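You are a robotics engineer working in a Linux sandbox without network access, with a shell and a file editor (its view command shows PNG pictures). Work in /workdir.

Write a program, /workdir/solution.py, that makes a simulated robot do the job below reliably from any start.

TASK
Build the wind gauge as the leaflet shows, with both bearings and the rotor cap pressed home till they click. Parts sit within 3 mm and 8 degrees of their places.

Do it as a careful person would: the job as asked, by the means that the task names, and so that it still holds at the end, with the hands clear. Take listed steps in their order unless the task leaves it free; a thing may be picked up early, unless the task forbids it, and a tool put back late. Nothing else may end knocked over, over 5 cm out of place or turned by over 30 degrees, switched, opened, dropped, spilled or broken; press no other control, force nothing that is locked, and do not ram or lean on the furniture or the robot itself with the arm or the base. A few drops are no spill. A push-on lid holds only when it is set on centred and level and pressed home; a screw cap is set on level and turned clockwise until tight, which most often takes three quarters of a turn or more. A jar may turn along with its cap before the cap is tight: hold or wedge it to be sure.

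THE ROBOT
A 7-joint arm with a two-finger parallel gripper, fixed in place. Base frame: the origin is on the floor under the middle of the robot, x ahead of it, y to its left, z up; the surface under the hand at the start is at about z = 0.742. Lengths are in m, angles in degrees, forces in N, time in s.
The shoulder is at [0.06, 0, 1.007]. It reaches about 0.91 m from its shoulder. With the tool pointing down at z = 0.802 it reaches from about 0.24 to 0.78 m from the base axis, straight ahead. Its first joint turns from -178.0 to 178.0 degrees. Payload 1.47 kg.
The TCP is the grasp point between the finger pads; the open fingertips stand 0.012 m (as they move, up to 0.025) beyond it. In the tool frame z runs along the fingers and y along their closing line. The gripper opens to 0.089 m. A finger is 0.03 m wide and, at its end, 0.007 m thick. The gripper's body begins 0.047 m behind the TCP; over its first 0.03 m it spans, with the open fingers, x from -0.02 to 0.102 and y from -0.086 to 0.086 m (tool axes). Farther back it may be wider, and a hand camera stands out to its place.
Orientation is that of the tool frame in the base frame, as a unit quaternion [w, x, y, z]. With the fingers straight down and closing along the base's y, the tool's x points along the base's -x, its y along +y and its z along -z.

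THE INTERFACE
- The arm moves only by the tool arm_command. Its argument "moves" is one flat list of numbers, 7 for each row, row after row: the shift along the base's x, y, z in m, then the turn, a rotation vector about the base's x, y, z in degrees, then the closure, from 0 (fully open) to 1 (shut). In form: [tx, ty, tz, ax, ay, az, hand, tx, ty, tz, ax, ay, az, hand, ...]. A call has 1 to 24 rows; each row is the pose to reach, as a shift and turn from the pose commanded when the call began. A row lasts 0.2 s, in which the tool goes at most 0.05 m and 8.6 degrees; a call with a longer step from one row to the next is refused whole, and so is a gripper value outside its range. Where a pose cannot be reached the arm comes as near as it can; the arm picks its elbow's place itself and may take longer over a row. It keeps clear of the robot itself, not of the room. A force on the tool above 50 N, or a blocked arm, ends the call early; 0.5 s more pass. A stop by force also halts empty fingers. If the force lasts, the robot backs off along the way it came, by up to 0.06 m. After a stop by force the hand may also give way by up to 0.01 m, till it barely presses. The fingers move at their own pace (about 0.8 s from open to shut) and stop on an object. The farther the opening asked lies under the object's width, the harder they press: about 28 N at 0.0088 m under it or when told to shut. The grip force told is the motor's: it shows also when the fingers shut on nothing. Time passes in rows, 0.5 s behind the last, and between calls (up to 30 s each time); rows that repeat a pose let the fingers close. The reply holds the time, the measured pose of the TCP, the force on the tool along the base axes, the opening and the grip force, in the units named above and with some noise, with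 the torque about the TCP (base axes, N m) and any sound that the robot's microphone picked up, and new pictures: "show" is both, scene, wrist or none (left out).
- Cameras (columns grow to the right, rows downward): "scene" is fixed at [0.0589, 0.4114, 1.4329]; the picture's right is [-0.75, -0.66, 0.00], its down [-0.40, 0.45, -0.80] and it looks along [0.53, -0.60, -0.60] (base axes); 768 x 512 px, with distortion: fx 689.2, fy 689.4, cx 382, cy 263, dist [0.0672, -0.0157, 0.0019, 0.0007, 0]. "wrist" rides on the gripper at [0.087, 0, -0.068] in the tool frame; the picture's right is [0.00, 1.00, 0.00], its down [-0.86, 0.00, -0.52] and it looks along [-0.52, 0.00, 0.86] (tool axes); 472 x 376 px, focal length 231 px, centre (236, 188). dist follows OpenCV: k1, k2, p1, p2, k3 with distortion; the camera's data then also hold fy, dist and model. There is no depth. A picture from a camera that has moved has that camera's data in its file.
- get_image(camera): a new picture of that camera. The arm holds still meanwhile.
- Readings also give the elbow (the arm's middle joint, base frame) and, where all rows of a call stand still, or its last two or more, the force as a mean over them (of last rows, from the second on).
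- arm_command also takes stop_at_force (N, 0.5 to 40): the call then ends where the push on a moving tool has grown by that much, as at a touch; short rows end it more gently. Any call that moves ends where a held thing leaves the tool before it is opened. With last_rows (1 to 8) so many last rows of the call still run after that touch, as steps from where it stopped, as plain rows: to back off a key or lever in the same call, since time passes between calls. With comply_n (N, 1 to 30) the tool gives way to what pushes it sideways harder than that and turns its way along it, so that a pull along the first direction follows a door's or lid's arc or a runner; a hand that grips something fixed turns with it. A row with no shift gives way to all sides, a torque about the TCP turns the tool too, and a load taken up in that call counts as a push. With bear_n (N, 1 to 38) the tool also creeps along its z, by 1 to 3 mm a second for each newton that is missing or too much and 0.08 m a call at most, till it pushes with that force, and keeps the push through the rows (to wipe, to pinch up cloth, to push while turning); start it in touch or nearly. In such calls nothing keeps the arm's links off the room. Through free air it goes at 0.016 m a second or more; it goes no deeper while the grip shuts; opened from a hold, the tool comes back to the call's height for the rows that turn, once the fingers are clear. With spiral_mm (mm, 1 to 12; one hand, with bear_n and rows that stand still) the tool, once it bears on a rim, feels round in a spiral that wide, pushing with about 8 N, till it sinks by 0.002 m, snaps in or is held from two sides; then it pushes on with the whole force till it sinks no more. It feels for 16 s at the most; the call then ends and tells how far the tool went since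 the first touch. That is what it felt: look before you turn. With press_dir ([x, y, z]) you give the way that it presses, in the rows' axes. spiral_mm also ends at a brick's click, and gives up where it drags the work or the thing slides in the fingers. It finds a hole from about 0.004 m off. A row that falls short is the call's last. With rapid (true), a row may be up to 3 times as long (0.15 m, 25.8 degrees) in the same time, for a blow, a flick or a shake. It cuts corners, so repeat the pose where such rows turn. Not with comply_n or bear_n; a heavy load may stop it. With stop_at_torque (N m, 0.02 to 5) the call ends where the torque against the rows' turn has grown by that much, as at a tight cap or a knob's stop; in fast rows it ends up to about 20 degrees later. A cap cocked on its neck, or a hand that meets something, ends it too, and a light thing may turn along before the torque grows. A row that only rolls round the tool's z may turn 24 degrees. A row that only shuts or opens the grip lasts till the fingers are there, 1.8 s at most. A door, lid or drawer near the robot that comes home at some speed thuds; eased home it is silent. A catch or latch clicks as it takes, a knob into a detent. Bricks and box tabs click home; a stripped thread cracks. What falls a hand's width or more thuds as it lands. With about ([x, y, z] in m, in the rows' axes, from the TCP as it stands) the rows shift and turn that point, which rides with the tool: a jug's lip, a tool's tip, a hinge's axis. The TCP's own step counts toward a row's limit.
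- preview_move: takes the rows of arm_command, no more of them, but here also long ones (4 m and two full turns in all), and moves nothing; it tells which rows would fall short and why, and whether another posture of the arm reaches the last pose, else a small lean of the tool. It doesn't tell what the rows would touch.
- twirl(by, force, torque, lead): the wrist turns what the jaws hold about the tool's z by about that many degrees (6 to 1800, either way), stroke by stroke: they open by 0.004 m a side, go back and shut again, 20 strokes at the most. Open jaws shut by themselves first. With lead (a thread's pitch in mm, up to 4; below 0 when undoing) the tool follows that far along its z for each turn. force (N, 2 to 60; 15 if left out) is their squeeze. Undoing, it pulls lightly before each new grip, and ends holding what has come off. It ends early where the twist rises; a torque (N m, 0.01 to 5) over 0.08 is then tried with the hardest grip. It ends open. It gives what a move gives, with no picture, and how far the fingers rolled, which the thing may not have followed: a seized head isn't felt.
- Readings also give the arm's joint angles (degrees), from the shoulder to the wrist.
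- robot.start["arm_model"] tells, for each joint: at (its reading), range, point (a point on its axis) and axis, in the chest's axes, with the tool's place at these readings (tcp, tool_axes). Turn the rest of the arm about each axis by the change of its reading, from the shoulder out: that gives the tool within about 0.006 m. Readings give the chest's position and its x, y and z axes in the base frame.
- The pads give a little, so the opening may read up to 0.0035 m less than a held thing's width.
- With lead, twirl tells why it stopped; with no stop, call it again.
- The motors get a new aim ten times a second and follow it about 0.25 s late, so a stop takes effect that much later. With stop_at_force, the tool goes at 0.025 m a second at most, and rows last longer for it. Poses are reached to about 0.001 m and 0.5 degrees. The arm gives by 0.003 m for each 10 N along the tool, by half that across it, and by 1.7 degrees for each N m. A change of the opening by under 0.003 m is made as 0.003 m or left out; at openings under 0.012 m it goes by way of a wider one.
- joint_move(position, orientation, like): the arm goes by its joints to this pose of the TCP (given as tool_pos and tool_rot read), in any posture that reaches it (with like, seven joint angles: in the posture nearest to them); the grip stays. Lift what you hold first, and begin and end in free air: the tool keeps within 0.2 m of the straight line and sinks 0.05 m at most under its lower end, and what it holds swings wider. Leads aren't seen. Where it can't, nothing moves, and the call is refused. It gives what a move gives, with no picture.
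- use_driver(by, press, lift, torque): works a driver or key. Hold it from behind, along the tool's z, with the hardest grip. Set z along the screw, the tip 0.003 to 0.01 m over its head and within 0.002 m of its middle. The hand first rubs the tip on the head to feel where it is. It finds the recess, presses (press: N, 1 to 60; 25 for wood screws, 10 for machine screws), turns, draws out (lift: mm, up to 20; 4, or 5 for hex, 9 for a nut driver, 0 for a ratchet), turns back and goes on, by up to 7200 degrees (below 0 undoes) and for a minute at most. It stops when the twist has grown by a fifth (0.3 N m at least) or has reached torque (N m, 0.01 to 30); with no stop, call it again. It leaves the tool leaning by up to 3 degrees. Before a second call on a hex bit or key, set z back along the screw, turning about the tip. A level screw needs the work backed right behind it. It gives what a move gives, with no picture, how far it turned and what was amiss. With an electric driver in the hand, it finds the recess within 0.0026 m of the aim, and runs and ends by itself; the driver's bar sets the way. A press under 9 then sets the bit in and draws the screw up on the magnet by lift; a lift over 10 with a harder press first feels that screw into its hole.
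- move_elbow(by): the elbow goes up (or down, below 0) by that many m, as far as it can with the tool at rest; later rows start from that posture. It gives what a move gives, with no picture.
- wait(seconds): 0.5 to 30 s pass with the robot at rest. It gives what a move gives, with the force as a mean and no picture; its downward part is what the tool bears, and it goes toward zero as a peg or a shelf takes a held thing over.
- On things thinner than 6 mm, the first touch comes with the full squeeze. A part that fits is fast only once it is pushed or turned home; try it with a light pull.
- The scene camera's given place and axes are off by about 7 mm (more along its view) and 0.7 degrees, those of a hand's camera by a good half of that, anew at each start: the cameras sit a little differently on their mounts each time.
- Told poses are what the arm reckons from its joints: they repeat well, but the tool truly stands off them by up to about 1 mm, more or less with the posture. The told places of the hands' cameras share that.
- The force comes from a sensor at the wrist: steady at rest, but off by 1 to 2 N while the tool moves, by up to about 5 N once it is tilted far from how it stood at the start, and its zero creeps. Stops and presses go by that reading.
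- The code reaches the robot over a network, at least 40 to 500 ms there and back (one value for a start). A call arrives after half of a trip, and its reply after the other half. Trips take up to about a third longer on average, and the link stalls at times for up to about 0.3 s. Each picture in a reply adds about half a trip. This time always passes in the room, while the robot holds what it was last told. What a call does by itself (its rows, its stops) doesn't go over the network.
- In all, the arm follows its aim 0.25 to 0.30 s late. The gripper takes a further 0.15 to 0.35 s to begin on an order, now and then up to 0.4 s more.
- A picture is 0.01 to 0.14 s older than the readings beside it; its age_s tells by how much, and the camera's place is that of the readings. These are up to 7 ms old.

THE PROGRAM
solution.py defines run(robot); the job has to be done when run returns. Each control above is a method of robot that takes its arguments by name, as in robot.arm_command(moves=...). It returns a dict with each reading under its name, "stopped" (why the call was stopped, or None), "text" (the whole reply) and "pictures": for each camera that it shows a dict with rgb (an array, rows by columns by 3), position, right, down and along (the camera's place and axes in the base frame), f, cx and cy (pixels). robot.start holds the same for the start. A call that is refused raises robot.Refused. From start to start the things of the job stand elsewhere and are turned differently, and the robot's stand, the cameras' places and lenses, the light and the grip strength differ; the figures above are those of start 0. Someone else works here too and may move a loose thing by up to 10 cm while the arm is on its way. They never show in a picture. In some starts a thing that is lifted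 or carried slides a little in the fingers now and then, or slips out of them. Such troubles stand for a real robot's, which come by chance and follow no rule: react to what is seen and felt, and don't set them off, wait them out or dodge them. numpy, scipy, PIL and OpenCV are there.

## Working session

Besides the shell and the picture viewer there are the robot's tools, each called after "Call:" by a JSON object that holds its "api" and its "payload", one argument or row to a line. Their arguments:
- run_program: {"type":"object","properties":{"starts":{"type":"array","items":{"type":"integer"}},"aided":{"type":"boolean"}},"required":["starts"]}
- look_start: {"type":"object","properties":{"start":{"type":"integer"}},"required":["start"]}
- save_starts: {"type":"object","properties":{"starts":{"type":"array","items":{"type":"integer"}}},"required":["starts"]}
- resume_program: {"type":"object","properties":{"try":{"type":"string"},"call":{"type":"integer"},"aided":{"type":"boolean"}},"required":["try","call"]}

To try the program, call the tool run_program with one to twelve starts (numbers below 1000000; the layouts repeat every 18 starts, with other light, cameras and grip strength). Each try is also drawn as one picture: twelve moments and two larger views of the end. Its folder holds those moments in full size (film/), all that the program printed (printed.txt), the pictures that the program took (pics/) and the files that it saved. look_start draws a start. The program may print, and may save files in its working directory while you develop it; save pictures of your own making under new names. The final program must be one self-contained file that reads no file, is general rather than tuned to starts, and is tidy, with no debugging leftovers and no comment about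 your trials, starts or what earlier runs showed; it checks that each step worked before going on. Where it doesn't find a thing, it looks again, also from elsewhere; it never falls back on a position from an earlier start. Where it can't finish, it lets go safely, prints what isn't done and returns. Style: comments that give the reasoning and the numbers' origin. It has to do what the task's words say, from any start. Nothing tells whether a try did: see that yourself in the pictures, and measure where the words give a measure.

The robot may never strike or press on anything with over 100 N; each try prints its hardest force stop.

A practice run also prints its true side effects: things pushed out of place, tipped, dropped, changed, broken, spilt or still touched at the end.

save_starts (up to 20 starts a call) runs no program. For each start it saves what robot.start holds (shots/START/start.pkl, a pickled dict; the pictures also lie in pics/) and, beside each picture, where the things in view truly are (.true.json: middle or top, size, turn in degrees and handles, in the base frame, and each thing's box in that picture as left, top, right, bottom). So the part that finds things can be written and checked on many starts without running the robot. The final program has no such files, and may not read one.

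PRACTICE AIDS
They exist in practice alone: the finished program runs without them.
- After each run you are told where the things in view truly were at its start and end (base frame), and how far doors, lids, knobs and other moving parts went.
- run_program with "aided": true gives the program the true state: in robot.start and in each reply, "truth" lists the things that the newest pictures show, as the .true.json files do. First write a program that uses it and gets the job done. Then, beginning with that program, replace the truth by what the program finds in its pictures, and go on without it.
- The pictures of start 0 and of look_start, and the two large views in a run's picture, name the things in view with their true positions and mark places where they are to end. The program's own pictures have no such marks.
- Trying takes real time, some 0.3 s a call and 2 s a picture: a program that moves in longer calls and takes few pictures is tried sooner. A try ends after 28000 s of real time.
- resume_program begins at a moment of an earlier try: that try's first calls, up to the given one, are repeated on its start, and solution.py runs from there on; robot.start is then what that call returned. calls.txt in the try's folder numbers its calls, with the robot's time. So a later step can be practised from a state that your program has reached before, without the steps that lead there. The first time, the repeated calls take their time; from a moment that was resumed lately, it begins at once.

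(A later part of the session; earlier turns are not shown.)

```bash
cd /workdir && ls && wc -l src/*.py && cat src/a_geom.py src/b_shapes.py
```

```text
aided.py
crop.py
dev.py
dims.pkl
dims.py
dims2.py
drop1.py
ed.py
exp1.py
kin.py
lib0.py
lib1.py
mont.py
pics
reach.py
runs
shots
slides.py
solution.py
src
src_old1
src_old2
start0
summ.sh
t.py
t2.py
trk.py
v
  176 src/a_geom.py
   57 src/b_shapes.py
  158 src/c_vision.py
  170 src/d_find.py
  137 src/e_arm.py
  536 src/f_job.py
   42 src/x_dbg.py
 1276 total
import cv2
import numpy as np
from scipy.ndimage import map_coordinates
from scipy.spatial import ConvexHull
from scipy.spatial.transform import Rotation

MM = 0.001
UP = np.array([0.0, 0.0, 1.0])
SHOULDER = np.array([0.06, 0.0, 1.007])


# ---------------------------------------------------------------- poses (4 x 4 matrices)

def shift(x=0.0, y=0.0, z=0.0):
    T = np.eye(4)
    T[:3, 3] = x, y, z
    return T


def turn(x=0.0, y=0.0, z=0.0):
    """A rotation vector in degrees as a pose."""
    T = np.eye(4)
    T[:3, :3] = Rotation.from_rotvec([x, y, z], degrees=True).as_matrix()
    return T


def inv(T):
    return np.linalg.inv(T)


def apply(T, points):
    return np.asarray(points) @ T[:3, :3].T + T[:3, 3]


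def rotvec(R):
    return Rotation.from_matrix(R[:3, :3]).as_rotvec(degrees=True)


def yaw_of(T):
    return np.degrees(np.arctan2(T[1, 0] - T[0, 1], T[0, 0] + T[1, 1]))


def tilt_of(T):
    return np.degrees(np.arccos(np.clip(T[2, 2], -1, 1)))


def upright(position, yaw):
    return shift(*position) @ turn(z=yaw)


def wrap(angle, period=360.0):
    return (angle + period / 2) % period - period / 2


def unit(v):
    v = np.asarray(v, float)
    return v / np.maximum(np.linalg.norm(v, axis=-1, keepdims=True), 1e-12)


# ---------------------------------------------------------------- edge models

class Shape:
    """A thing's edges as points with tangents, and convex solids that hide edges.

    It is built from sizes in mm and answers in m.
    """

    def __init__(self, spacing=1.5):
        self.spacing = spacing
        self.points, self.tangents = np.zeros((0, 3)), np.zeros((0, 3))
        self.solids, self.cones, self.domes = [], [], []

    def _steps(self, length):
        n = max(2, int(round(length / self.spacing)))
        return (np.arange(n)[:, None] + 0.5) / n

    def _add(self, points, tangents):
        self.points = np.vstack([self.points, points * MM])
        self.tangents = np.vstack([self.tangents, np.broadcast_to(tangents, points.shape)])

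    @staticmethod
    def _spokes(axis, fractions):
        u = unit(np.cross(axis, [0.3, 0.5, 0.1]))
        return np.cos(2 * np.pi * fractions) * u + np.sin(2 * np.pi * fractions) * np.cross(axis, u)

    def solid(self, corners):
        corners = np.asarray(corners, float) * MM
        planes = np.unique(np.round(ConvexHull(corners).equations, 6), axis=0)
        self.solids.append((planes, corners))
        return self

    def line(self, a, b):
        a, b = np.array(a, float), np.array(b, float)
        self._add(a + (b - a) * self._steps(np.linalg.norm(b - a)), unit(b - a))
        return self

    def loop(self, corners):
        for a, b in zip(corners, np.roll(corners, 1, axis=0)):
            self.line(a, b)
        return self

    def circle(self, centre, radius, axis=UP):
        spokes = self._spokes(axis, self._steps(2 * np.pi * radius))
        self._add(centre + radius * spokes, np.cross(axis, spokes))
        return self

    def prism(self, corners, depth):
        corners = np.array(corners, float)
        for corner in corners:
            self.line(corner, corner + depth)
        return self.loop(corners).loop(corners + depth).solid(np.vstack([corners, corners + depth]))

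    def box(self, x0, x1, half_width, z0, z1):
        return self.prism(rectangle(x0, x1, half_width, z0), [0, 0, z1 - z0])

    def cone(self, a, b, radius_a, radius_b):
        a, b = np.array(a, float), np.array(b, float)
        spokes = self._spokes(unit(b - a), np.arange(24)[:, None] / 24)
        self.cones.append((a, b, radius_a, radius_b))
        return self.solid(np.vstack([a + radius_a * spokes, b + radius_b * spokes]))

    def cylinder(self, radius, z0, z1, x=0.0):
        self.circle([x, 0, z0], radius).circle([x, 0, z1], radius)
        return self.cone([x, 0, z0], [x, 0, z1], radius, radius)

    def dome(self, centre, radius, axis):
        centre, axis = np.array(centre, float), np.array(axis, float)
        spokes = self._spokes(axis, np.arange(16)[:, None] / 16)
        rings = [np.cos(a) * spokes + np.sin(a) * axis for a in np.radians([0, 22, 45, 67, 85])]
        self.domes.append((centre, radius, axis))
        return self.circle(centre, radius, axis).solid(centre + radius * np.vstack(rings))

    def edges(self, eye):
        """The sharp edges, and the outlines of the round surfaces as seen from eye."""
        seen = Shape(self.spacing)
        seen.points, seen.tangents = self.points, self.tangents
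        for a, b, radius_a, radius_b in self.cones:
            axis, ray = unit(b - a), eye / MM - a
            across = ray - axis * (ray @ axis)
            radius_at_eye = radius_a + (radius_b - radius_a) * (ray @ axis) / np.linalg.norm(b - a)
            cos = radius_at_eye / max(np.linalg.norm(across), 1e-9)
            if abs(cos) < 0.8:
                for side in (-1, 1):
                    spoke = cos * unit(across) + side * np.sqrt(1 - cos ** 2) * np.cross(axis, unit(across))
                    seen.line(a + radius_a * spoke, b + radius_b * spoke)
        for centre, radius, axis in self.domes:
            ray = eye / MM - centre
            cos = min(radius / np.linalg.norm(ray), 1.0)
            spokes = self._spokes(unit(ray), self._steps(2 * np.pi * radius))
            normals = cos * unit(ray) + np.sqrt(1 - cos ** 2) * spokes
            on_dome = normals @ axis > 0
            seen._add(centre + radius * normals[on_dome], np.cross(unit(ray), spokes[on_dome]))
        return seen.points, seen.tangents

    def hides(self, points, eye, margin):
        """Which points lie behind one of the solids, these being grown by margin."""
        hidden = np.zeros(len(points), bool)
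        for planes, _ in self.solids:
            outside = points @ planes[:, :3].T + planes[:, 3] - margin
            rate = (eye - points) @ planes[:, :3].T
            rate[np.abs(rate) < 1e-12] = 1e-12
            cut = -outside / rate
            enter = np.where(rate < 0, cut, 0).max(axis=1, initial=0)
            leave = np.where(rate > 0, cut, 1).min(axis=1, initial=1)
            hidden |= enter < leave
        return hidden

    def distance(self, points):
        """About how far the nearest of the points is from the solids; below zero inside."""
        return min((points @ planes[:, :3].T + planes[:, 3]).max(axis=1).min() for planes, _ in self.solids)


def rectangle(x0, x1, half_width, z):
    return np.array([[x0, -half_width, z], [x1, -half_width, z], [x1, half_width, z], [x0, half_width, z]], float)


# The kit's parts. All sizes are in mm, measured by fitting these models to close pictures.
# Each part's x runs along the gauge's arm, from its SPEED end to its DIRECTION end.

def stand_shape():
    """Origin on the table, under the middle of the arm."""
    shape = Shape(3.0).box(-75, 75, 55, 0, 13).box(-129, 129, 11.2, 46, 62)
    shape.spacing = 1.5
    for x in (-110, 110):
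        shape.cylinder(20, 62, 92, x).circle([x, 0, 92], 15.2)
    return shape


def bearing_shape():
    """Origin in the middle of the lower face."""
    shape = Shape().cylinder(15, 0, 14)
    for radius in (12.4, 7.8, 4.9):
        shape.circle([0, 0, 0], radius).circle([0, 0, 14], radius)
    return shape


def hub_shape():
    """Origin in the middle of the face with the three sockets."""
    shape = Shape().cylinder(23.9, -15.9, 0).cylinder(4.7, -43.5, -16)
    shape.circle([0, 0, 0], 6.9).cone([0, 0, 0], [0, 0, 9.3], 6.9, 6.9).circle([0, 0, 9.8], 6.4)
    shape.cone([0, 0, 10], [0, 0, 17.6], 3.9, 3.9).circle([0, 0, 18.1], 3.4)
    for angle in (0, 120, 240):
        shape.loop(apply(turn(z=angle), rectangle(8.55, 18.4, 4.9, 0)))
    return shape


def scoop_shape():
    """Origin where the peg meets the bar."""
    shape = Shape(1.0).box(-4.9, 35, 5.8, 0.4, 9.6).box(-4.7, 4.7, 4.7, -11.6, 0)
    return shape.dome([55.8, 0, 4.9], 20.8, [0, 1, 0])


def cap_shape():
    """Origin in the middle of the lower face."""
    shape = Shape().circle([0, 0, 0], 14.9).cone([0, 0, 0], [0, 0, 12.5], 15, 15)
    return shape.circle([0, 0, 14.5], 13.6).circle([0, 0, 0], 4.1)


def vane_shape():
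    """Origin where the shaft meets the boss."""
    shape = Shape().cylinder(11.8, 0, 19.4).cylinder(4.7, -27.5, 0)
    shape.box(-49.8, 41.8, 5.9, 6, 17.8).box(41.8, 82.8, 5.9, 5.5, 18.1)
    shape.cone([-50, 0, 12], [-61, 0, 12], 7.3, 7.3).cone([-63, 0, 12], [-78, 0, 12], 7.0, 0.5)
    shape.spacing = 1.0
    return shape.loop(rectangle(46.05, 78.55, 1.85, 18.1))


def fin_shape():
    """Origin where the middle of the tab meets the blade."""
    blade = [[-20.1, -1.5, 0], [23.8, -1.5, 0], [40.2, -1.5, 55.3], [12.9, -1.5, 55.3]]
    return Shape(1.0).prism(blade, [0, 3, 0]).box(-15.7, 15.7, 1.5, -9.5, 0)
```

```bash
cd /workdir && cat src/c_vision.py
```

```text
# ---------------------------------------------------------------- measuring in pictures

def finger_tip(width):
    """How far the fingertips stand beyond the TCP: 12 mm when open, 25 mm at most, on 55 mm links."""
    return np.sqrt(0.055 ** 2 - (width / 2 - 0.009) ** 2) - 0.030


def hand_shape(width):
    """The fingers, their links and the palm in the tool frame, as things that hide edges."""
    shape, half, tip = Shape(), width / 2 / MM, finger_tip(width) / MM
    for side in (-1, 1):
        pad = [(half, tip), (half + 7, tip), (half, tip - 50), (half + 18, tip - 45)]
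        link = [(half + 2, tip - 45), (half + 26, tip - 42), (half + 36, tip - 62), (50, -90), (8, -90)]
        for outline, reach in ((pad, 16), (link, 20)):
            shape.solid([(x, side * y, z) for y, z in outline for x in (-reach, reach)])
    return shape.solid([(x, y, z) for x in (-38, 38) for y in (-60, 60) for z in (-51, -100)])


def wrist_shape():
    """The palm, the wrist, the camera on its stalk and the block opposite it, in the tool frame."""
    shape = Shape().cone([0, 0, -105], [0, 0, -300], 40, 50).cone([30, 0, -125], [92, 0, -85], 8, 8)
    shape.solid(np.vstack([rectangle(-20, 20, 45, -47), rectangle(-30, 30, 48, -110)]))
    return shape.box(75, 116, 16, -104, -59).box(-56, -30, 22, -130, -88)


class View:
    """A picture of the hand camera, with the told poses of camera and tool."""

    def __init__(self, reply):
        picture = reply['pictures']['wrist']
        self.rgb = picture['rgb'].astype(np.float32)
        self.f = picture['f']
        self.centre = np.array([picture['cx'], picture['cy']]) - 0.5  # pixel middles are whole numbers here
        self.camera = shift(*picture['position'])
        axes = np.array([picture['right'], picture['down'], picture['along']]).T
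        self.camera[:3, :3] = Rotation.from_matrix(axes).as_matrix()
        self.tool = reply['tool']
        self.hand = hand_shape(reply['width'])
        # The weakest brightness slope that counts as an edge, from the picture's own grain.
        smooth = cv2.blur(self.rgb, (1, 3))
        self.faint = max(1.5, 2.2 * np.median(np.linalg.norm(smooth[:, 2:] - smooth[:, :-2], axis=2)) / 2)

    def pixels(self, points):
        return self.centre + self.f * points[..., :2] / np.maximum(points[..., 2:], 1e-3)

    def inside(self, pixels, border):
        size = np.array(self.rgb.shape[1::-1])
        return np.all((pixels > border) & (pixels < size - 1 - border), axis=-1)

    def colours(self, pixels):
        rows_columns = np.moveaxis(pixels[..., ::-1], -1, 0)
        return np.stack([map_coordinates(self.rgb[..., c], rows_columns, order=1, mode='nearest')
                         for c in range(3)], axis=-1)

    def edge_offsets(self, pixels, normals, reach):
        """How far along each normal the likeliest edge lies (pixels), and how clear it is (0 to 1)."""
        steps = np.arange(-reach - 1.5, reach + 1.75, 0.5)
        along = normals[:, ::-1] * [1, -1]
        line = pixels[:, None] + steps[:, None] * normals[:, None]
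        profile = sum(self.colours(line + k * along[:, None]) for k in (-1, 0, 1)) / 3
        slope = np.linalg.norm(profile[:, 4:] - profile[:, :-4], axis=2) / 2
        before, here, after = slope[:, :-2], slope[:, 1:-1], slope[:, 2:]
        steps = steps[3:-3]
        clear = np.clip(1 - self.faint / np.maximum(here, 1e-6), 0, 1) * (here >= before) * (here > after)
        best = np.argmax(clear * np.sqrt(here) * np.exp(-(steps / reach) ** 2), axis=1)
        pick = np.arange(len(pixels)), best
        bend = np.minimum(before[pick] - 2 * here[pick] + after[pick], -1e-6)
        return steps[best] + np.clip(0.25 * (before[pick] - after[pick]) / bend, -0.5, 0.5), clear[pick]


class Body:
    """A shape at a pose: in the base frame, or in the tool frame while it is held."""

    def __init__(self, shape, pose, held=False):
        self.shape, self.pose, self.held = shape, pose, held

    def pose_in(self, view):
        return view.tool @ self.pose if self.held else self.pose

    def pivot(self):
        """The frame in which it may shift and turn: its own, or while held the tool's at the pads' ends."""
        return inv(self.pose) @ shift(z=0.019) if self.held else np.eye(4)

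    def middle(self):
        return apply(self.pose, (self.shape.points.min(axis=0) + self.shape.points.max(axis=0)) / 2)


def visible_edges(body, view, mount, others=()):
    """The body's edge points that the view can see: their index, place, pixel and normal in the picture."""
    camera, pose = view.camera @ mount, body.pose_in(view)
    eye = apply(inv(pose), camera[:3, 3])
    points, tangents = body.shape.edges(eye)
    to_camera = inv(camera) @ pose
    ahead = apply(to_camera, points)
    pixels = view.pixels(ahead)
    step = view.pixels(apply(to_camera, points + 0.1 * MM * tangents)) - pixels
    end_on = np.linalg.norm(step, axis=1) < 0.3 * 0.1 * MM * view.f / np.maximum(ahead[:, 2], 1e-3)
    keep = (ahead[:, 2] > 0.03) & view.inside(pixels, 3) & ~end_on
    keep[keep] = ~body.shape.hides(points[keep], eye, -0.15 * MM)
    covers = [(view.hand, view.tool, 1.5 * MM)]
    covers += [(other.shape, other.pose_in(view), -0.15 * MM) for other in others if other is not body]
    for shape, place, margin in covers:
        local = inv(place) @ pose
        keep[keep] = ~shape.hides(apply(local, points[keep]), apply(local, eye), margin)
    return np.flatnonzero(keep), points[keep], pixels[keep], unit(step[keep])[:, ::-1] * [1, -1]


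def fit(free, views, mount, scene=(), reaches=(5, 4, 3, 2, 2, 1.5), mount_doubt=None):
    """Move the bodies until their edges lie on those in the views; returns the camera's mount.

    free holds pairs of a body and the doubt about its present pose: mm along and degrees about the
    axes of its pivot. With mount_doubt the camera's place on the hand is fitted too.
    """
    bodies = [body for body, _ in free]
    doubts = [doubt for _, doubt in free] + [mount_doubt or (0,) * 6]
    scale = np.tile([MM] * 3 + [np.pi / 180] * 3, len(doubts))
    prior = 1 / (np.maximum(np.concatenate(doubts), 1e-4) * scale) ** 2
    moved = np.zeros(len(prior))
    for reach in reaches:
        normal, pull = np.diag(prior), -prior * moved
        for view in views:
            for k, body in enumerate(bodies):
                _, points, pixels, normals = visible_edges(body, view, mount, [*bodies, *scene])
                if len(points) < 8:
                    continue
                offsets, weights = view.edge_offsets(pixels, normals, reach)
                weights /= (1 + (offsets / max(0.5, reach / 2.5)) ** 2) ** 2
                points = apply(inv(body.pivot()), points)
                to_camera = inv(view.camera @ mount) @ body.pose_in(view) @ body.pivot()
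                ahead = apply(to_camera, points)
                by_camera = np.c_[normals, -(normals * ahead[:, :2]).sum(axis=1) / ahead[:, 2]]
                by_camera *= view.f / ahead[:, 2:]
                by_body = by_camera @ to_camera[:3, :3]
                J = np.zeros((len(points), len(prior)))
                J[:, 6 * k:6 * k + 6] = np.c_[by_body, np.cross(points, by_body)]
                J[:, -6:] = -np.c_[by_camera, np.cross(ahead, by_camera)]
                normal += J.T @ (J * weights[:, None])
                pull += J.T @ (weights * offsets)
        step = np.linalg.solve(normal, pull)
        moved += step
        steps = [shift(*s[:3]) @ turn(*np.degrees(s[3:])) for s in step.reshape(-1, 6)]
        for body, change in zip(bodies, steps):
            body.pose = body.pose @ body.pivot() @ change @ inv(body.pivot())
        mount = mount @ steps[-1]
    return mount


def support(body, views, mount, scene=()):
    """The share of the body's visible edges that the views really show within a pixel."""
    found = []
    for view in views:
        _, _, pixels, normals = visible_edges(body, view, mount, scene)
        if len(pixels):
            offsets, clear = view.edge_offsets(pixels, normals, 2.5)
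            found.extend((np.abs(offsets) < 0.8) * np.minimum(2 * clear, 1))
    return float(np.mean(found)) if len(found) >= 20 else 0.0
```

```bash
cd /workdir && cat src/d_find.py src/e_arm.py
```

```text
# ---------------------------------------------------------------- finding things

DIRECTIONS = 8  # edge directions told apart while searching


def edge_pixels(view):
    """Where the picture has edges, and the direction of the slope there (radians)."""
    smooth = cv2.GaussianBlur(view.rgb, (0, 0), 0.7)
    dx, dy = cv2.Sobel(smooth, cv2.CV_32F, 1, 0), cv2.Sobel(smooth, cv2.CV_32F, 0, 1)
    channel = np.argmax(dx ** 2 + dy ** 2, axis=2)[..., None]
    dx, dy = (np.take_along_axis(d, channel, 2)[..., 0] for d in (dx, dy))
    weakest = 8 * view.faint  # Sobel gives eight times the slope
    edges = cv2.Canny(dx.astype(np.int16), dy.astype(np.int16), weakest, 2 * weakest, L2gradient=True)
    return edges > 0, np.arctan2(dy, dx)


def edge_nearness(view, blur):
    """For each direction, a map of how near an edge of that direction is, less what clutter gives anyway."""
    edges, slope = edge_pixels(view)
    maps = []
    for k in range(DIRECTIONS):
        alike = np.abs(wrap(slope - k * np.pi / DIRECTIONS, np.pi)) < np.pi / DIRECTIONS
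        distance = cv2.distanceTransform((~(edges & alike)).astype(np.uint8), cv2.DIST_L2, 3)
        near = np.exp(-0.5 * (np.minimum(distance, 20) / blur) ** 2)
        maps.append(np.pad((near - 0.7 * cv2.blur(near, (31, 31)))[1:-1, 1:-1], 1))
    return np.array(maps)


# Tones: maps that are above zero wherever a thing of that colour could be, and higher where it is likelier.
# Light, colour cast and table differ too much for more than such loose bounds.

def black(view):
    smooth = cv2.blur(view.rgb, (2, 2)) + 5
    grey = smooth.max(axis=2)
    around = cv2.morphologyEx(grey, cv2.MORPH_CLOSE, np.ones((55, 55), np.uint8))
    return np.log(0.8 * cv2.blur(around, (41, 41)) / grey) - np.ptp(smooth, axis=2) / 100


def orange(view):
    r, g, b = np.moveaxis(view.rgb + 10, -1, 0)
    return np.minimum(np.log(r / g) - 0.12, np.log(r / b) - 0.3)


def pale(view):
    return (view.rgb.min(axis=2) - 20) / (view.rgb.max(axis=2) + 1) - 0.35


def steel(view):
    """Steel mirrors whatever is around it."""
    return np.ones(view.rgb.shape[:2])


def in_sight(points, camera, scene):
    """Which points none of the scene's bodies hides from the camera."""
    seen = np.ones(len(points), bool)
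    for body in scene:
        seen &= ~body.shape.hides(apply(inv(body.pose), points), apply(inv(body.pose), camera[:3, 3]), -0.5 * MM)
    return seen


def silhouette(shape, pose, view, mount):
    picture = np.zeros(view.rgb.shape[:2], np.uint8)
    for _, corners in shape.solids:
        ahead = apply(inv(view.camera @ mount) @ pose, corners)
        if ahead[:, 2].min() > 0.01:
            cv2.fillConvexPoly(picture, cv2.convexHull(np.rint(view.pixels(ahead)).astype(np.int32)), 1)
    return picture


def contrast(kind, body, views, mount, scene):
    """From 0 to 1, how far a black or orange thing's tone stands out from what lies around it."""
    ranks = []
    for view in views:
        tone, own = kind.tone(view), silhouette(body.shape, body.pose, view, mount)
        free = cv2.dilate(silhouette(view.hand, view.tool, view, mount), np.ones((7, 7))) == 0
        rim = np.sort(tone[free & (cv2.dilate(own, np.ones((11, 11))) > cv2.dilate(own, np.ones((5, 5))))])
        if len(rim) > 20 and in_sight([body.middle()], view.camera, scene).all():
            ranks.extend(np.searchsorted(rim, tone[free & (own > 0)] - 0.1) / len(rim))
    return float(np.clip((np.mean(ranks) - 0.2) / 0.6, 0, 1)) if ranks else 0.5


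def seal_contrast(body, views, mount):
    """From 0 to 1, how much redder a bearing's seal is than the steel rings on both sides of it."""
    spokes = np.array([turn(z=angle)[:3, 0] for angle in range(0, 360, 15)])
    excess = [0.0]
    for view in views:
        to_camera = inv(view.camera @ mount) @ body.pose
        face = 0.014 * UP * (inv(to_camera)[2, 3] > 0)
        rings = np.array([view.pixels(apply(to_camera, face + radius * MM * spokes)) for radius in (10.1, 6.3, 13.7)])
        if view.inside(rings, 1).all():
            r, g, _ = np.moveaxis(view.colours(rings) + 10, -1, 0)
            seal, inner, outer = np.log(r / g)
            excess.append(np.median(seal - np.maximum(inner, outer)))
    return float(np.clip(0.3 + max(excess) / 0.06, 0, 1))


def likeness(kind, body, views, mount, scene=()):
    """From 0 to 1, how well the views bear out that such a thing lies there, by edges and colour."""
    score = support(body, views, mount, scene)
    if kind.tone is steel:
        return score * seal_contrast(body, views, mount)
    return score if kind.tone is pale else score * contrast(kind, body, views, mount, scene)


def search(kind, rests, view, mount, wanted, stride=2, count=8):
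    """The likeliest poses of a thing that lies as in one of rests, but turned and at any of the wanted places."""
    camera, nearness, mask = view.camera @ mount, edge_nearness(view, 0.8 * stride), kind.tone(view) > 0
    eye, last, anchor = camera[:3, 3], np.array(mask.shape[::-1]) - 1, kind.spots[0]
    pixels = np.argwhere((mask > silhouette(view.hand, view.tool, view, mount))[::stride, ::stride])[:, ::-1] * stride
    rays = np.c_[(pixels - view.centre) / view.f, np.ones(len(pixels))] @ camera[:3, :3].T
    tiles = (pixels // (32 * stride)) @ [1, 100]  # within a tile of the picture, the same edges are in sight
    radius = np.linalg.norm(kind.shape.points - anchor, axis=1).max()

    def lookup(points, pose, group):
        ahead = apply(inv(camera), group)[:, None] + (points - anchor) @ pose[:3, :3].T @ camera[:3, :3]
        return np.moveaxis(np.clip(np.rint(view.pixels(ahead)), 0, last).astype(int), -1, 0)

    def best_in(group, pose):
        columns, rows = lookup(kind.spots, pose, group)
        group = group[mask[rows, columns].mean(axis=1) > 0.7]
        if len(group) == 0:
            return 0, pose
        body = Body(kind.shape, shift(*group[len(group) // 2] - apply(pose, anchor)) @ pose)
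        _, points, _, normals = visible_edges(body, view, mount)
        if len(points) < 30:
            return 0, pose
        directions = np.rint(np.arctan2(*normals.T[::-1]) * DIRECTIONS / np.pi).astype(int) % DIRECTIONS
        for number in (24, 120):  # a few points sort out most places
            some = np.linspace(0, len(points) - 1, number).astype(int)
            columns, rows = lookup(points[some], pose, group)
            scores = nearness[directions[some], rows, columns].mean(axis=1)
            group = group[np.argsort(-scores)[:60]]
        return scores.max(), shift(*group[0] - apply(pose, anchor)) @ pose

    found = []
    for rest in rests:
        places = eye + rays * (apply(rest, anchor)[2] - eye[2]) / np.minimum(rays[:, 2:], -0.01)
        keep = wanted(places)
        period = kind.period if abs(rest[2, 2]) > 0.99 else 360
        yaws = np.arange(0, max(period, 1), np.degrees(7 * MM / radius))  # no edge is missed by more than 3.5 mm
        for tile in np.unique(tiles[keep]):
            group = places[keep & (tiles == tile)]
            found += [best_in(group, turn(z=yaw) @ rest) for yaw in yaws]
    best = []
    for score, pose in sorted(found, key=lambda pair: -pair[0]):
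        if score < 0.25 or len(best) == count:
            break
        near = [other for other in best if np.linalg.norm(apply(pose, anchor) - apply(other, anchor)) < 0.02]
        if len(near) < 4:  # a few variants of each find, for the fit to choose from
            best.append(pose)
    return best


def locate(kind, rests, views, mount, wanted, scene=(), doubt=(3, 3, 0.5, 0.5, 0.5, 6)):
    """All things of that kind that the views may show, as pairs of likeness and body, the best first."""
    found = []
    for view in views:
        for pose in search(kind, rests, view, mount, wanted, count=28):
            body = Body(kind.shape, pose)
            fit([(body, kind.without_spin(doubt))], views, mount, scene)
            found.append((likeness(kind, body, views, mount, scene), body))
    best = []
    for score, body in sorted(found, key=lambda pair: -pair[0]):
        if all(np.linalg.norm(body.middle() - other.middle()) > 0.025 for _, other in best):
            best.append((score, body))
    return best


# ---------------------------------------------------------------- moving the arm

FULL_WIDTH = 0.0888


class Trouble(Exception):
    """A step did not go as planned."""


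class Lost(Trouble):
    """The part is no longer between the fingers."""


def tool_pose(position, side, lean=0.0):
    """Fingers down with the camera toward the azimuth side; lean swings the fingertips that way."""
    return shift(*position) @ turn(z=side) @ turn(y=-lean) @ turn(x=180)


def bearing_of(position):
    return np.degrees(np.arctan2(position[1] - SHOULDER[1], position[0] - SHOULDER[0]))


def stretch(tool):
    """The distance from shoulder to wrist that a tool pose needs; the arm model allows 0.648 m.

    The wrist lies 0.247 m behind the TCP and 0.076 m off the tool's axis, on whichever side is nearest.
    """
    axis = tool[:3, 2]
    reach = tool[:3, 3] - 0.247 * axis - SHOULDER
    return np.hypot(reach @ axis, np.linalg.norm(reach - axis * (reach @ axis)) - 0.076)


def split_pose(tool):
    """Position, lean (a rotation vector) and roll, for moves that never cross the last joint's stop.

    That stop is met with the camera turned toward the shoulder, so the roll is counted from the far side.
    """
    axis = np.cross(-UP, tool[:3, 2])
    lean = unit(axis) * np.degrees(np.arctan2(np.linalg.norm(axis), -tool[2, 2]))
    outward = bearing_of(tool[:3, 3])
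    side = outward + wrap(yaw_of(turn(*-lean) @ tool @ turn(x=180)) - outward)
    return np.r_[tool[:3, 3], lean[:2], side]


def join_pose(values):
    return shift(*values[:3]) @ turn(*values[3:5]) @ turn(z=values[5]) @ turn(x=180)


class Arm:
    """Moves to absolute poses, and keeps track of the commanded pose that the rows count from."""

    def __init__(self, robot):
        self.robot = robot
        self.sounds = []
        self.holding = None  # the opening at which a part was gripped
        self.closure = 1 - min(robot.start['width'] / FULL_WIDTH, 1.0)
        self._read(robot.start)
        self.aim = self.tool.copy()
        self.lens = inv(self.tool) @ View(self.reply).camera

    def _read(self, reply):
        w, x, y, z = reply['tool_rot']
        self.tool = shift(*reply['tool_pos'])
        self.tool[:3, :3] = Rotation.from_quat([x, y, z, w]).as_matrix()
        self.width, self.squeeze = reply['width'], reply['grip_force']
        self.force = np.array(reply.get('mean force', reply['ft_force']))
        self.reply = dict(reply, tool=self.tool)
        if reply.get('heard'):
            self.sounds.append(str(reply['heard']))

    def send(self, poses, **options):
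        """Run one row for each pose; True if a force or a lost part ended the call early."""
        rows = [[*(pose - self.aim)[:3, 3], *rotvec(pose @ inv(self.aim)), self.closure] for pose in poses]
        self._read(self.robot.arm_command(moves=[float(x) for row in rows for x in row], **options))
        stopped = bool(self.reply['stopped'])
        short = 'out of reach' in self.reply['text']
        self.aim = self.tool.copy() if stopped or short else poses[-1].copy()
        if self.holding is not None and self.width < self.holding - min(3 * MM, self.holding / 2):
            self.holding = None
            raise Lost('the part slipped out of the fingers')
        if short and not stopped and np.linalg.norm((poses[-1] - self.tool)[:3, 3]) > 3 * MM:
            raise Trouble('a pose is out of reach')
        return stopped

    def move(self, goal, step=0.04, swing=8.0, **options):
        """Go straight to the goal in rows of at most step m and swing degrees; True if stopped on the way."""
        a, b = split_pose(self.aim), split_pose(goal)
        rows = int(max(np.linalg.norm((b - a)[:3]) / step, 1.05 * np.linalg.norm((b - a)[3:]) / swing)) + 1
        while True:
            poses = [join_pose(a + (b - a) * k / rows) for k in range(rows + 1)]
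            if all(np.linalg.norm(rotvec(p @ inv(q))) < 8.5 for p, q in zip(poses, poses[1:])):
                break
            rows += 1
        return any(self.send(poses[k:k + 24], **options) for k in range(1, rows + 1, 24))

    def travel(self, goal, **options):
        """A move through what should be free air."""
        if self.move(goal, **options):
            raise Trouble('a move was stopped: ' + self.reply['stopped'])

    def rest(self, rows=2, **options):
        self.send([self.aim] * rows, **options)

    def nudge(self, by):
        """A small shift that ends at rest, so that the force reading is a steady mean."""
        return self.send([shift(*by) @ self.aim] * 3)

    def trim(self, goal, tolerance=0.25 * MM, tries=5):
        """Bring the measured pose sideways onto the goal; the joints move in steps worth up to 0.8 mm."""
        for _ in range(tries):
            miss = (goal - self.tool)[:3, 3] * [1, 1, 0]
            if np.linalg.norm(miss) < tolerance:
                return
            self.send([shift(*0.7 * miss) @ self.aim])

    def grip(self, width):
        self.holding = None
        self.closure = float(np.clip(1 - width / FULL_WIDTH, 0, 1))
        self.rest(3)

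    def look(self):
        self.rest(1, show='wrist')
        return View(self.reply)

    def twisted(self):
        """Whether the elbow has drifted far to one side or the forearm has rolled over; both lead to joint stops."""
        angles = self.reply['joint angles']
        return abs(angles[2]) > 38 or abs(angles[4]) > 100

    def swing_to(self, goal):
        """Go by the joints to the goal, with the elbow up and the last joint in the middle of its range."""
        x, y, z, w = Rotation.from_matrix(goal[:3, :3]).as_quat()
        like = [float(bearing_of(goal[:3, 3])), 0, 0, 100, 0, 70, 0]
        self._read(self.robot.joint_move(position=goal[:3, 3].tolist(), orientation=[w, x, y, z], like=like))
        self.aim = self.tool.copy()
```

```bash
cd /workdir && sed -n 1,290p src/f_job.py
```

```text
# ---------------------------------------------------------------- the job

MOST_STRETCH = 0.642  # leaves the elbow bent by about 16 degrees
SEEN = 0.5            # likeness from which a thing counts as found; real ones score 0.65 to 0.95
SHOWN = 0.4           # support from which a thing is where it is expected; chance edges give 0.3


class Kind:
    """What is known about one sort of thing; lengths are given in mm.

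    spots: points that show its tone. period: the turn after which it looks the same again (0 if round).
    levels: heights over the table at which its origin may rest. width: between the fingers.
    pinch: where the fingertips end on it. travel: how far it goes into its seat.
    top: for what has to be pressed home, the height of the face to press on.
    """

    def __init__(self, name, shape, tone, spots, period, levels, width=0, pinch=(0, 0, 0), travel=0, top=0):
        self.name, self.shape, self.tone, self.period = name, shape, tone, period
        self.spots, self.pinch = np.array(spots) * MM, np.array(pinch) * MM
        self.width, self.travel, self.top = width * MM, travel * MM, top * MM
        self.rests = [shift(z=level * MM) for level in levels]

    def without_spin(self, doubt):
        """No picture tells a round thing's turn about its axis."""
        return (*doubt[:5], doubt[5] if self.period else 0)


FLOORS = (4, 0, 13)  # a tray's floor, the table, the stand's plate
STAND = Kind('stand', stand_shape(), pale, [(x, 0, 62) for x in (0, -60, -30, 30, 60)], 180, [0])
BEARING = Kind('bearing', bearing_shape(), steel, [(0, 0, 14)], 0, FLOORS,
               width=30, pinch=(0, 0, 6), travel=4, top=14)
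HUB = Kind('hub', hub_shape(), black, [(0, 0, 0), (18, 0, -4), (-9, 16, -4), (-9, -16, -4)], 120, [52],
           width=48, pinch=(0, 0, -19), travel=25)
SCOOP = Kind('scoop', scoop_shape(), black, [(45, 6, 5), (55, 12, 5), (66, 6, 5), (30, 0, 5), (0, 0, 5)], 360, [20],
             width=12, pinch=(17, 0, 2.5), travel=11.6)
CAP = Kind('cap', cap_shape(), orange, [(0, 0, 15)], 0, FLOORS,
           width=30, pinch=(0, 0, 3.5), travel=6.5, top=16)
VANE = Kind('vane', vane_shape(), black, [(x, 0, 12) for x in (0, -40, -20, 20, 40, 60, 78)], 360, [35],
            width=24, pinch=(0, 0, 1.5), travel=25)
FIN = Kind('fin', fin_shape(), orange, [(14, 0, 25), (-10, 0, 7), (18, 0, 7), (18, 0, 48), (32, 0, 48)], 360, [16],
           width=3, pinch=(12, 0, 10), travel=9.5)


class Step:
    """One part's place: seat is its pose in its parent's frame once it is set in."""

    def __init__(self, name, kind, parent, seat):
        self.name, self.kind, self.parent, self.seat = name, kind, parent, seat


# The leaflet's steps 2 to 7. Bearings and cap stop 1 mm short of home until they are pressed.
STEPS = [Step('rotor bearing', BEARING, 'stand', shift(-0.110, 0, 0.088)),
         Step('vane bearing', BEARING, 'stand', shift(0.110, 0, 0.088)),
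         Step('hub', HUB, 'stand', shift(-0.110, 0, 0.1195)),
         Step('first scoop', SCOOP, 'hub', shift(0.0135)),
         Step('second scoop', SCOOP, 'hub', turn(z=-120) @ shift(0.0135)),
         Step('third scoop', SCOOP, 'hub', turn(z=120) @ shift(0.0135)),
         Step('cap', CAP, 'hub', shift(z=0.0115)),
         Step('vane', VANE, 'stand', shift(0.110, 0, 0.1030)),
         Step('fin', FIN, 'vane', shift(0.0623, 0, 0.0181))]

# Rounds of overview pictures, as (distance from the shoulder, azimuth) of the spot under the camera.
SWEEPS = [[(0.60, 25), (0.60, -8), (0.60, -40)],
          [(0.66, -55), (0.66, -24), (0.66, 8), (0.66, 40)],
          [(0.42, 65), (0.42, 22), (0.42, -22), (0.42, -65)]]


def within_reach(tool, limit=0.63):
    """The pose, drawn in toward the shoulder as far as the arm's length demands."""
    inward = unit((SHOULDER - tool[:3, 3]) * [1, 1, 0])
    for _ in range(200):
        if stretch(tool) <= limit:
            break
        tool = shift(*2 * MM * inward) @ tool
    return tool


def at_height(tool, z):
    return shift(z=z - tool[2, 3]) @ tool


def level(pose):
    return upright(pose[:3, 3], yaw_of(pose))


def around(place, radius):
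    return lambda places: np.linalg.norm((places - place)[:, :2], axis=1) < radius


class Builder:
    def __init__(self, robot):
        self.arm = Arm(robot)
        self.mount = np.eye(4)  # the hand camera's true pose in the frame of its told one
        self.table = 0.742      # the task's figure, until the stand has been measured
        self.built = {}         # the stand and the parts on it, by name
        self.overviews = []
        self.places = {}        # for each kind, where to look first

    # ---- getting about

    def safe_height(self):
        """The TCP's height at which the fingers, and a shaft hanging from them, pass over the gauge."""
        tops = [apply(body.pose, body.shape.points)[:, 2].max() for body in self.built.values()]
        return max([self.table + 0.14, *tops]) + (0.05 if self.arm.holding is None else 0.08)

    def clearance(self, shape, tool):
        """How far a shape that rides with the tool stays from the gauge."""
        return min(shape.distance(apply(inv(tool) @ body.pose, body.shape.points)) for body in self.built.values())

    def rise(self, height):
        if self.arm.aim[2, 3] < height - 5 * MM:
            self.arm.travel(within_reach(at_height(self.arm.aim, height), MOST_STRETCH))

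    def go_over(self, goal):
        """Rise, cross at a safe height and come down to the goal."""
        arm, height = self.arm, self.safe_height()
        swing = np.linalg.norm(rotvec(goal @ inv(arm.aim)))
        if np.linalg.norm((goal - arm.aim)[:2, 3]) > 0.04 or swing > 20:
            self.rise(height)
            if arm.twisted():
                self.rise(height + 0.08)
                arm.swing_to(within_reach(at_height(goal, height + 0.08)))
            if goal[2, 3] < height - 5 * MM:
                arm.travel(within_reach(at_height(goal, height), MOST_STRETCH))
        arm.travel(goal)

    def viewpoint(self, target, distance, side=0.0, lean=31.0):
        """A pose that aims the camera at the target; side counts from the direction away from the robot.

        The camera is tipped by 31 degrees on the hand, so with that lean it looks straight down.
        """
        tool = tool_pose([0, 0, 0], bearing_of(target) + side, lean)
        return within_reach(shift(*(target - apply(tool @ self.arm.lens, [0, 0, distance]))) @ tool)

    def look_at(self, target, distance, side=0.0, lean=31.0):
        self.go_over(self.viewpoint(target, distance, side, lean))
        return self.arm.look()

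    def look_twice(self, place):
        """Two views from either side of a place, so that heights show and nothing is seen only edge-on."""
        frame = upright([*place[:2], self.table], bearing_of(place))
        height = self.safe_height() - self.table + 0.10
        return [self.look_at(apply(frame, [-0.09, y, 0]), height, lean=14) for y in (0.08, -0.08)]

    def spot_on_table(self, distance, azimuth):
        return apply(upright([*SHOULDER[:2], self.table], azimuth), [distance, 0, 0])

    def survey(self, sweep):
        self.overviews = [self.look_at(self.spot_on_table(*spot), 0.42, lean=28) for spot in sweep]

    # ---- the stand

    def find_stand(self):
        self.arm.grip(FULL_WIDTH)
        self.arm.swing_to(self.viewpoint(self.spot_on_table(*SWEEPS[0][0]), 0.42, lean=28))
        for sweep in SWEEPS:
            self.survey(sweep)
            found = []
            for view in self.overviews:  # one by one, since they do not agree before the camera is calibrated
                for pose in search(STAND, [shift(z=self.table)], view, self.mount, around(SHOULDER, 0.9), 3, 6):
                    stand = Body(STAND.shape, pose)
                    fit([(stand, (8, 8, 15, 0, 0, 4))], [view], self.mount, reaches=(6, 5, 4, 3, 3, 2, 2))
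                    shown = len(visible_edges(stand, view, self.mount)[0]) / len(STAND.shape.points)
                    found.append((support(stand, [view], self.mount) * min(shown / 0.4, 1), stand))
            print('stand', [round(s, 2) for s, _ in found])  # DBG
            for score, stand in sorted(found, key=lambda pair: -pair[0])[:1]:
                # The SPEED end is the left one for someone who faces the leaflet from the robot's side.
                if wrap(yaw_of(stand.pose) - bearing_of(stand.pose[:3, 3])) > 0:
                    stand.pose = stand.pose @ turn(z=180)
                if score > SEEN and self.calibrate(stand.pose):
                    return
        raise Trouble('the stand was not found')

    def calibrate(self, rough):
        """Views of the stand from all round give its pose and the camera's true place on the hand."""
        spots = [(0, 0.25, 0, 25), (-0.08, 0.18, 80, 0), (-0.08, 0.19, 150, -20), (0.08, 0.18, 0, 0),
                 (0.08, 0.18, -80, 10), (0.06, 0.19, -150, -15), (0, 0.24, -70, 45)]
        taken = [(abs(side), self.look_at(apply(rough, [x, 0, 0.092]), distance, side, lean))
                 for x, distance, side, lean in spots]
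        views = [view for _, view in sorted(taken, key=lambda pair: pair[0])]
        for guess in ((0, 0), (0.009, 0), (-0.009, 0), (0, 0.009), (0, -0.009)):
            stand, mount = Body(STAND.shape, rough), shift(*guess)
            free = [(stand, (10, 10, 10, 0, 0, 5))]
            fit(free, views[:1], mount, reaches=(12, 8, 6, 4, 3))
            for count in range(2, len(views) + 1):  # like views first: they disagree least while the mount is off
                mount = fit(free, views[:count], mount, reaches=(12, 8, 5, 3), mount_doubt=(3, 3, 3, 0.15, 0.15, 0.15))
            mount = fit(free, views, mount, mount_doubt=(5, 5, 5, 0.6, 0.6, 0.6))
            scores = [support(stand, [view], mount) for view in views]
            print('mount', show(mount), 'stand', show(stand.pose), np.round(scores, 2)); truth(self.arm, 'arm', stand.pose)  # DBG
            if min(scores) > max(SHOWN, 0.55 * max(scores)):
                self.mount, self.table, self.built['stand'] = mount, stand.pose[2, 3], stand
                return True
        return False

    def family(self, name):
        """A built thing and all that sits on it."""
        children = [step.name for step in STEPS if step.parent == name and step.name in self.built]
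        return [self.built[name], *(body for child in children for body in self.family(child))]

    def note_pose(self, name, pose):
        change = pose @ inv(self.built[name].pose)
        for body in self.family(name):
            body.pose = change @ body.pose

    def refit(self, name, doubt, views, extra=()):
        """Measure a built thing anew; returns how well the last view shows it."""
        body = Body(self.built[name].shape, self.built[name].pose)
        scene = [*extra, *(other for other in self.built.values() if other is not self.built[name])]
        fit([(body, doubt)], views, self.mount, scene)
        score = support(body, views[-1:], self.mount, scene)
        print('  ', name, round(score, 2), end='')  # DBG
        if score > SHOWN:
            self.note_pose(name, body.pose)
        return score

    def refit_gauge(self, views, name, extra=()):
        """Measure the stand and then the named thing on it; False if that is not where it was."""
        score = self.refit('stand', (3, 3, 0.3, 0, 0, 2), views, extra)
        if name != 'stand':
            score = self.refit(name, (1.5, 1.5, 0.3, 2, 2, 5), views, extra)
        return score > SHOWN

    def find_gauge_again(self):
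        """The stand is loose and may have been moved, and rotor and vane may have spun on it."""
        before = self.built['stand'].pose
        views = self.look_twice(before[:3, 3])
        found = self.locate(STAND, views, around(before[:3, 3], 0.2))
        if not found or found[0][0] < SHOWN:
            raise Trouble('the stand is no longer to be seen')
        pose = level(found[0][1].pose)
        self.note_pose('stand', pose @ turn(z=180 * (abs(yaw_of(pose @ inv(before))) > 90)))
        for name in {'hub', 'vane'} & set(self.built):
            scores, pose = {}, self.built[name].pose
            for angle in range(0, 360, 2):
                self.note_pose(name, pose @ turn(z=angle))
                scores[angle] = sum(support(body, views, self.mount) for body in self.family(name))
            self.note_pose(name, pose @ turn(z=max(scores, key=scores.get)))
            print('  respin', name, max(scores, key=scores.get))  # DBG

    # ---- taking a part

    def locate(self, kind, views, wanted):
        rests = [shift(z=self.table) @ rest for rest in kind.rests]
        return locate(kind, rests, views, self.mount, wanted, () if kind is STAND else self.built.values())

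    def find(self, kind):
        """A loose part of that kind and the views that show it: first where one was seen, then all over."""
        for sweep in (None, *SWEEPS):
            if sweep:
                self.survey(sweep)
            if sweep or kind not in self.places:
                found = self.locate(kind, self.overviews, around(SHOULDER, 0.92))[:4]
                print('  places', [round(s, 2) for s, _ in found])  # DBG
                # Of like parts the farthest comes first: it needs a lean that only the first seats allow.
                order = [(score < 0.8 * found[0][0], -np.hypot(*body.middle()[:2]), tuple(body.middle()))
                         for score, body in found if score > 0.35]
                self.places[kind] = [np.array(place) for _, _, place in sorted(order)]
            while self.places[kind]:
                place = self.places[kind].pop(0)
                views = self.look_twice(place)
                found = self.locate(kind, views, around(place, 0.16))
                print('  found', [round(s, 2) for s, _ in found[:5]], end='')  # DBG
                parts = [body for score, body in found if score > max(SEEN, 0.85 * found[0][0])]
                if parts:
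                    parts.sort(key=lambda body: np.linalg.norm(body.middle() - place))
                    self.places[kind][:0] = [body.middle() for body in parts]
                    return parts[0], views
        raise Trouble(f'no loose {kind.name} was found')

    def clutter(self, part, views):
        """For each side of a round part, the share of edges in the pictures where the fingers would go."""
        footprint = np.array([(x, y, 4) for x in range(-18, 19, 2) for y in range(-60, 61, 2) if abs(y) > 22]) * MM
        weights = np.where(np.abs(footprint[:, 1]) < 0.034, 3, 1)
        shares = dict.fromkeys(range(-90, 91, 15), 0.0)
        for view in views:
            edges = cv2.blur(edge_pixels(view)[0].astype(np.float32), (3, 3))
            edges[cv2.dilate(silhouette(part.shape, part.pose, view, self.mount), np.ones((7, 7))) > 0] = 0
            for side in shares:
                frame = upright(part.pose[:3, 3], bearing_of(part.pose[:3, 3]) + side)
                pixels = view.pixels(apply(inv(view.camera @ self.mount) @ frame, footprint))
                shares[side] += np.average(map_coordinates(edges, pixels.T[::-1], order=1), weights=weights)
        return shares

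    def seated(self, step, held):
        """The tool's pose with the part, held as given, in its seat; and the way out of the seat."""
        seat = self.built[step.parent].pose @ step.seat
        spare = bearing_of(seat[:3, 3]) - split_pose(seat @ inv(held))[5]  # the turn that would face the camera outward
        if step.kind.period:
```

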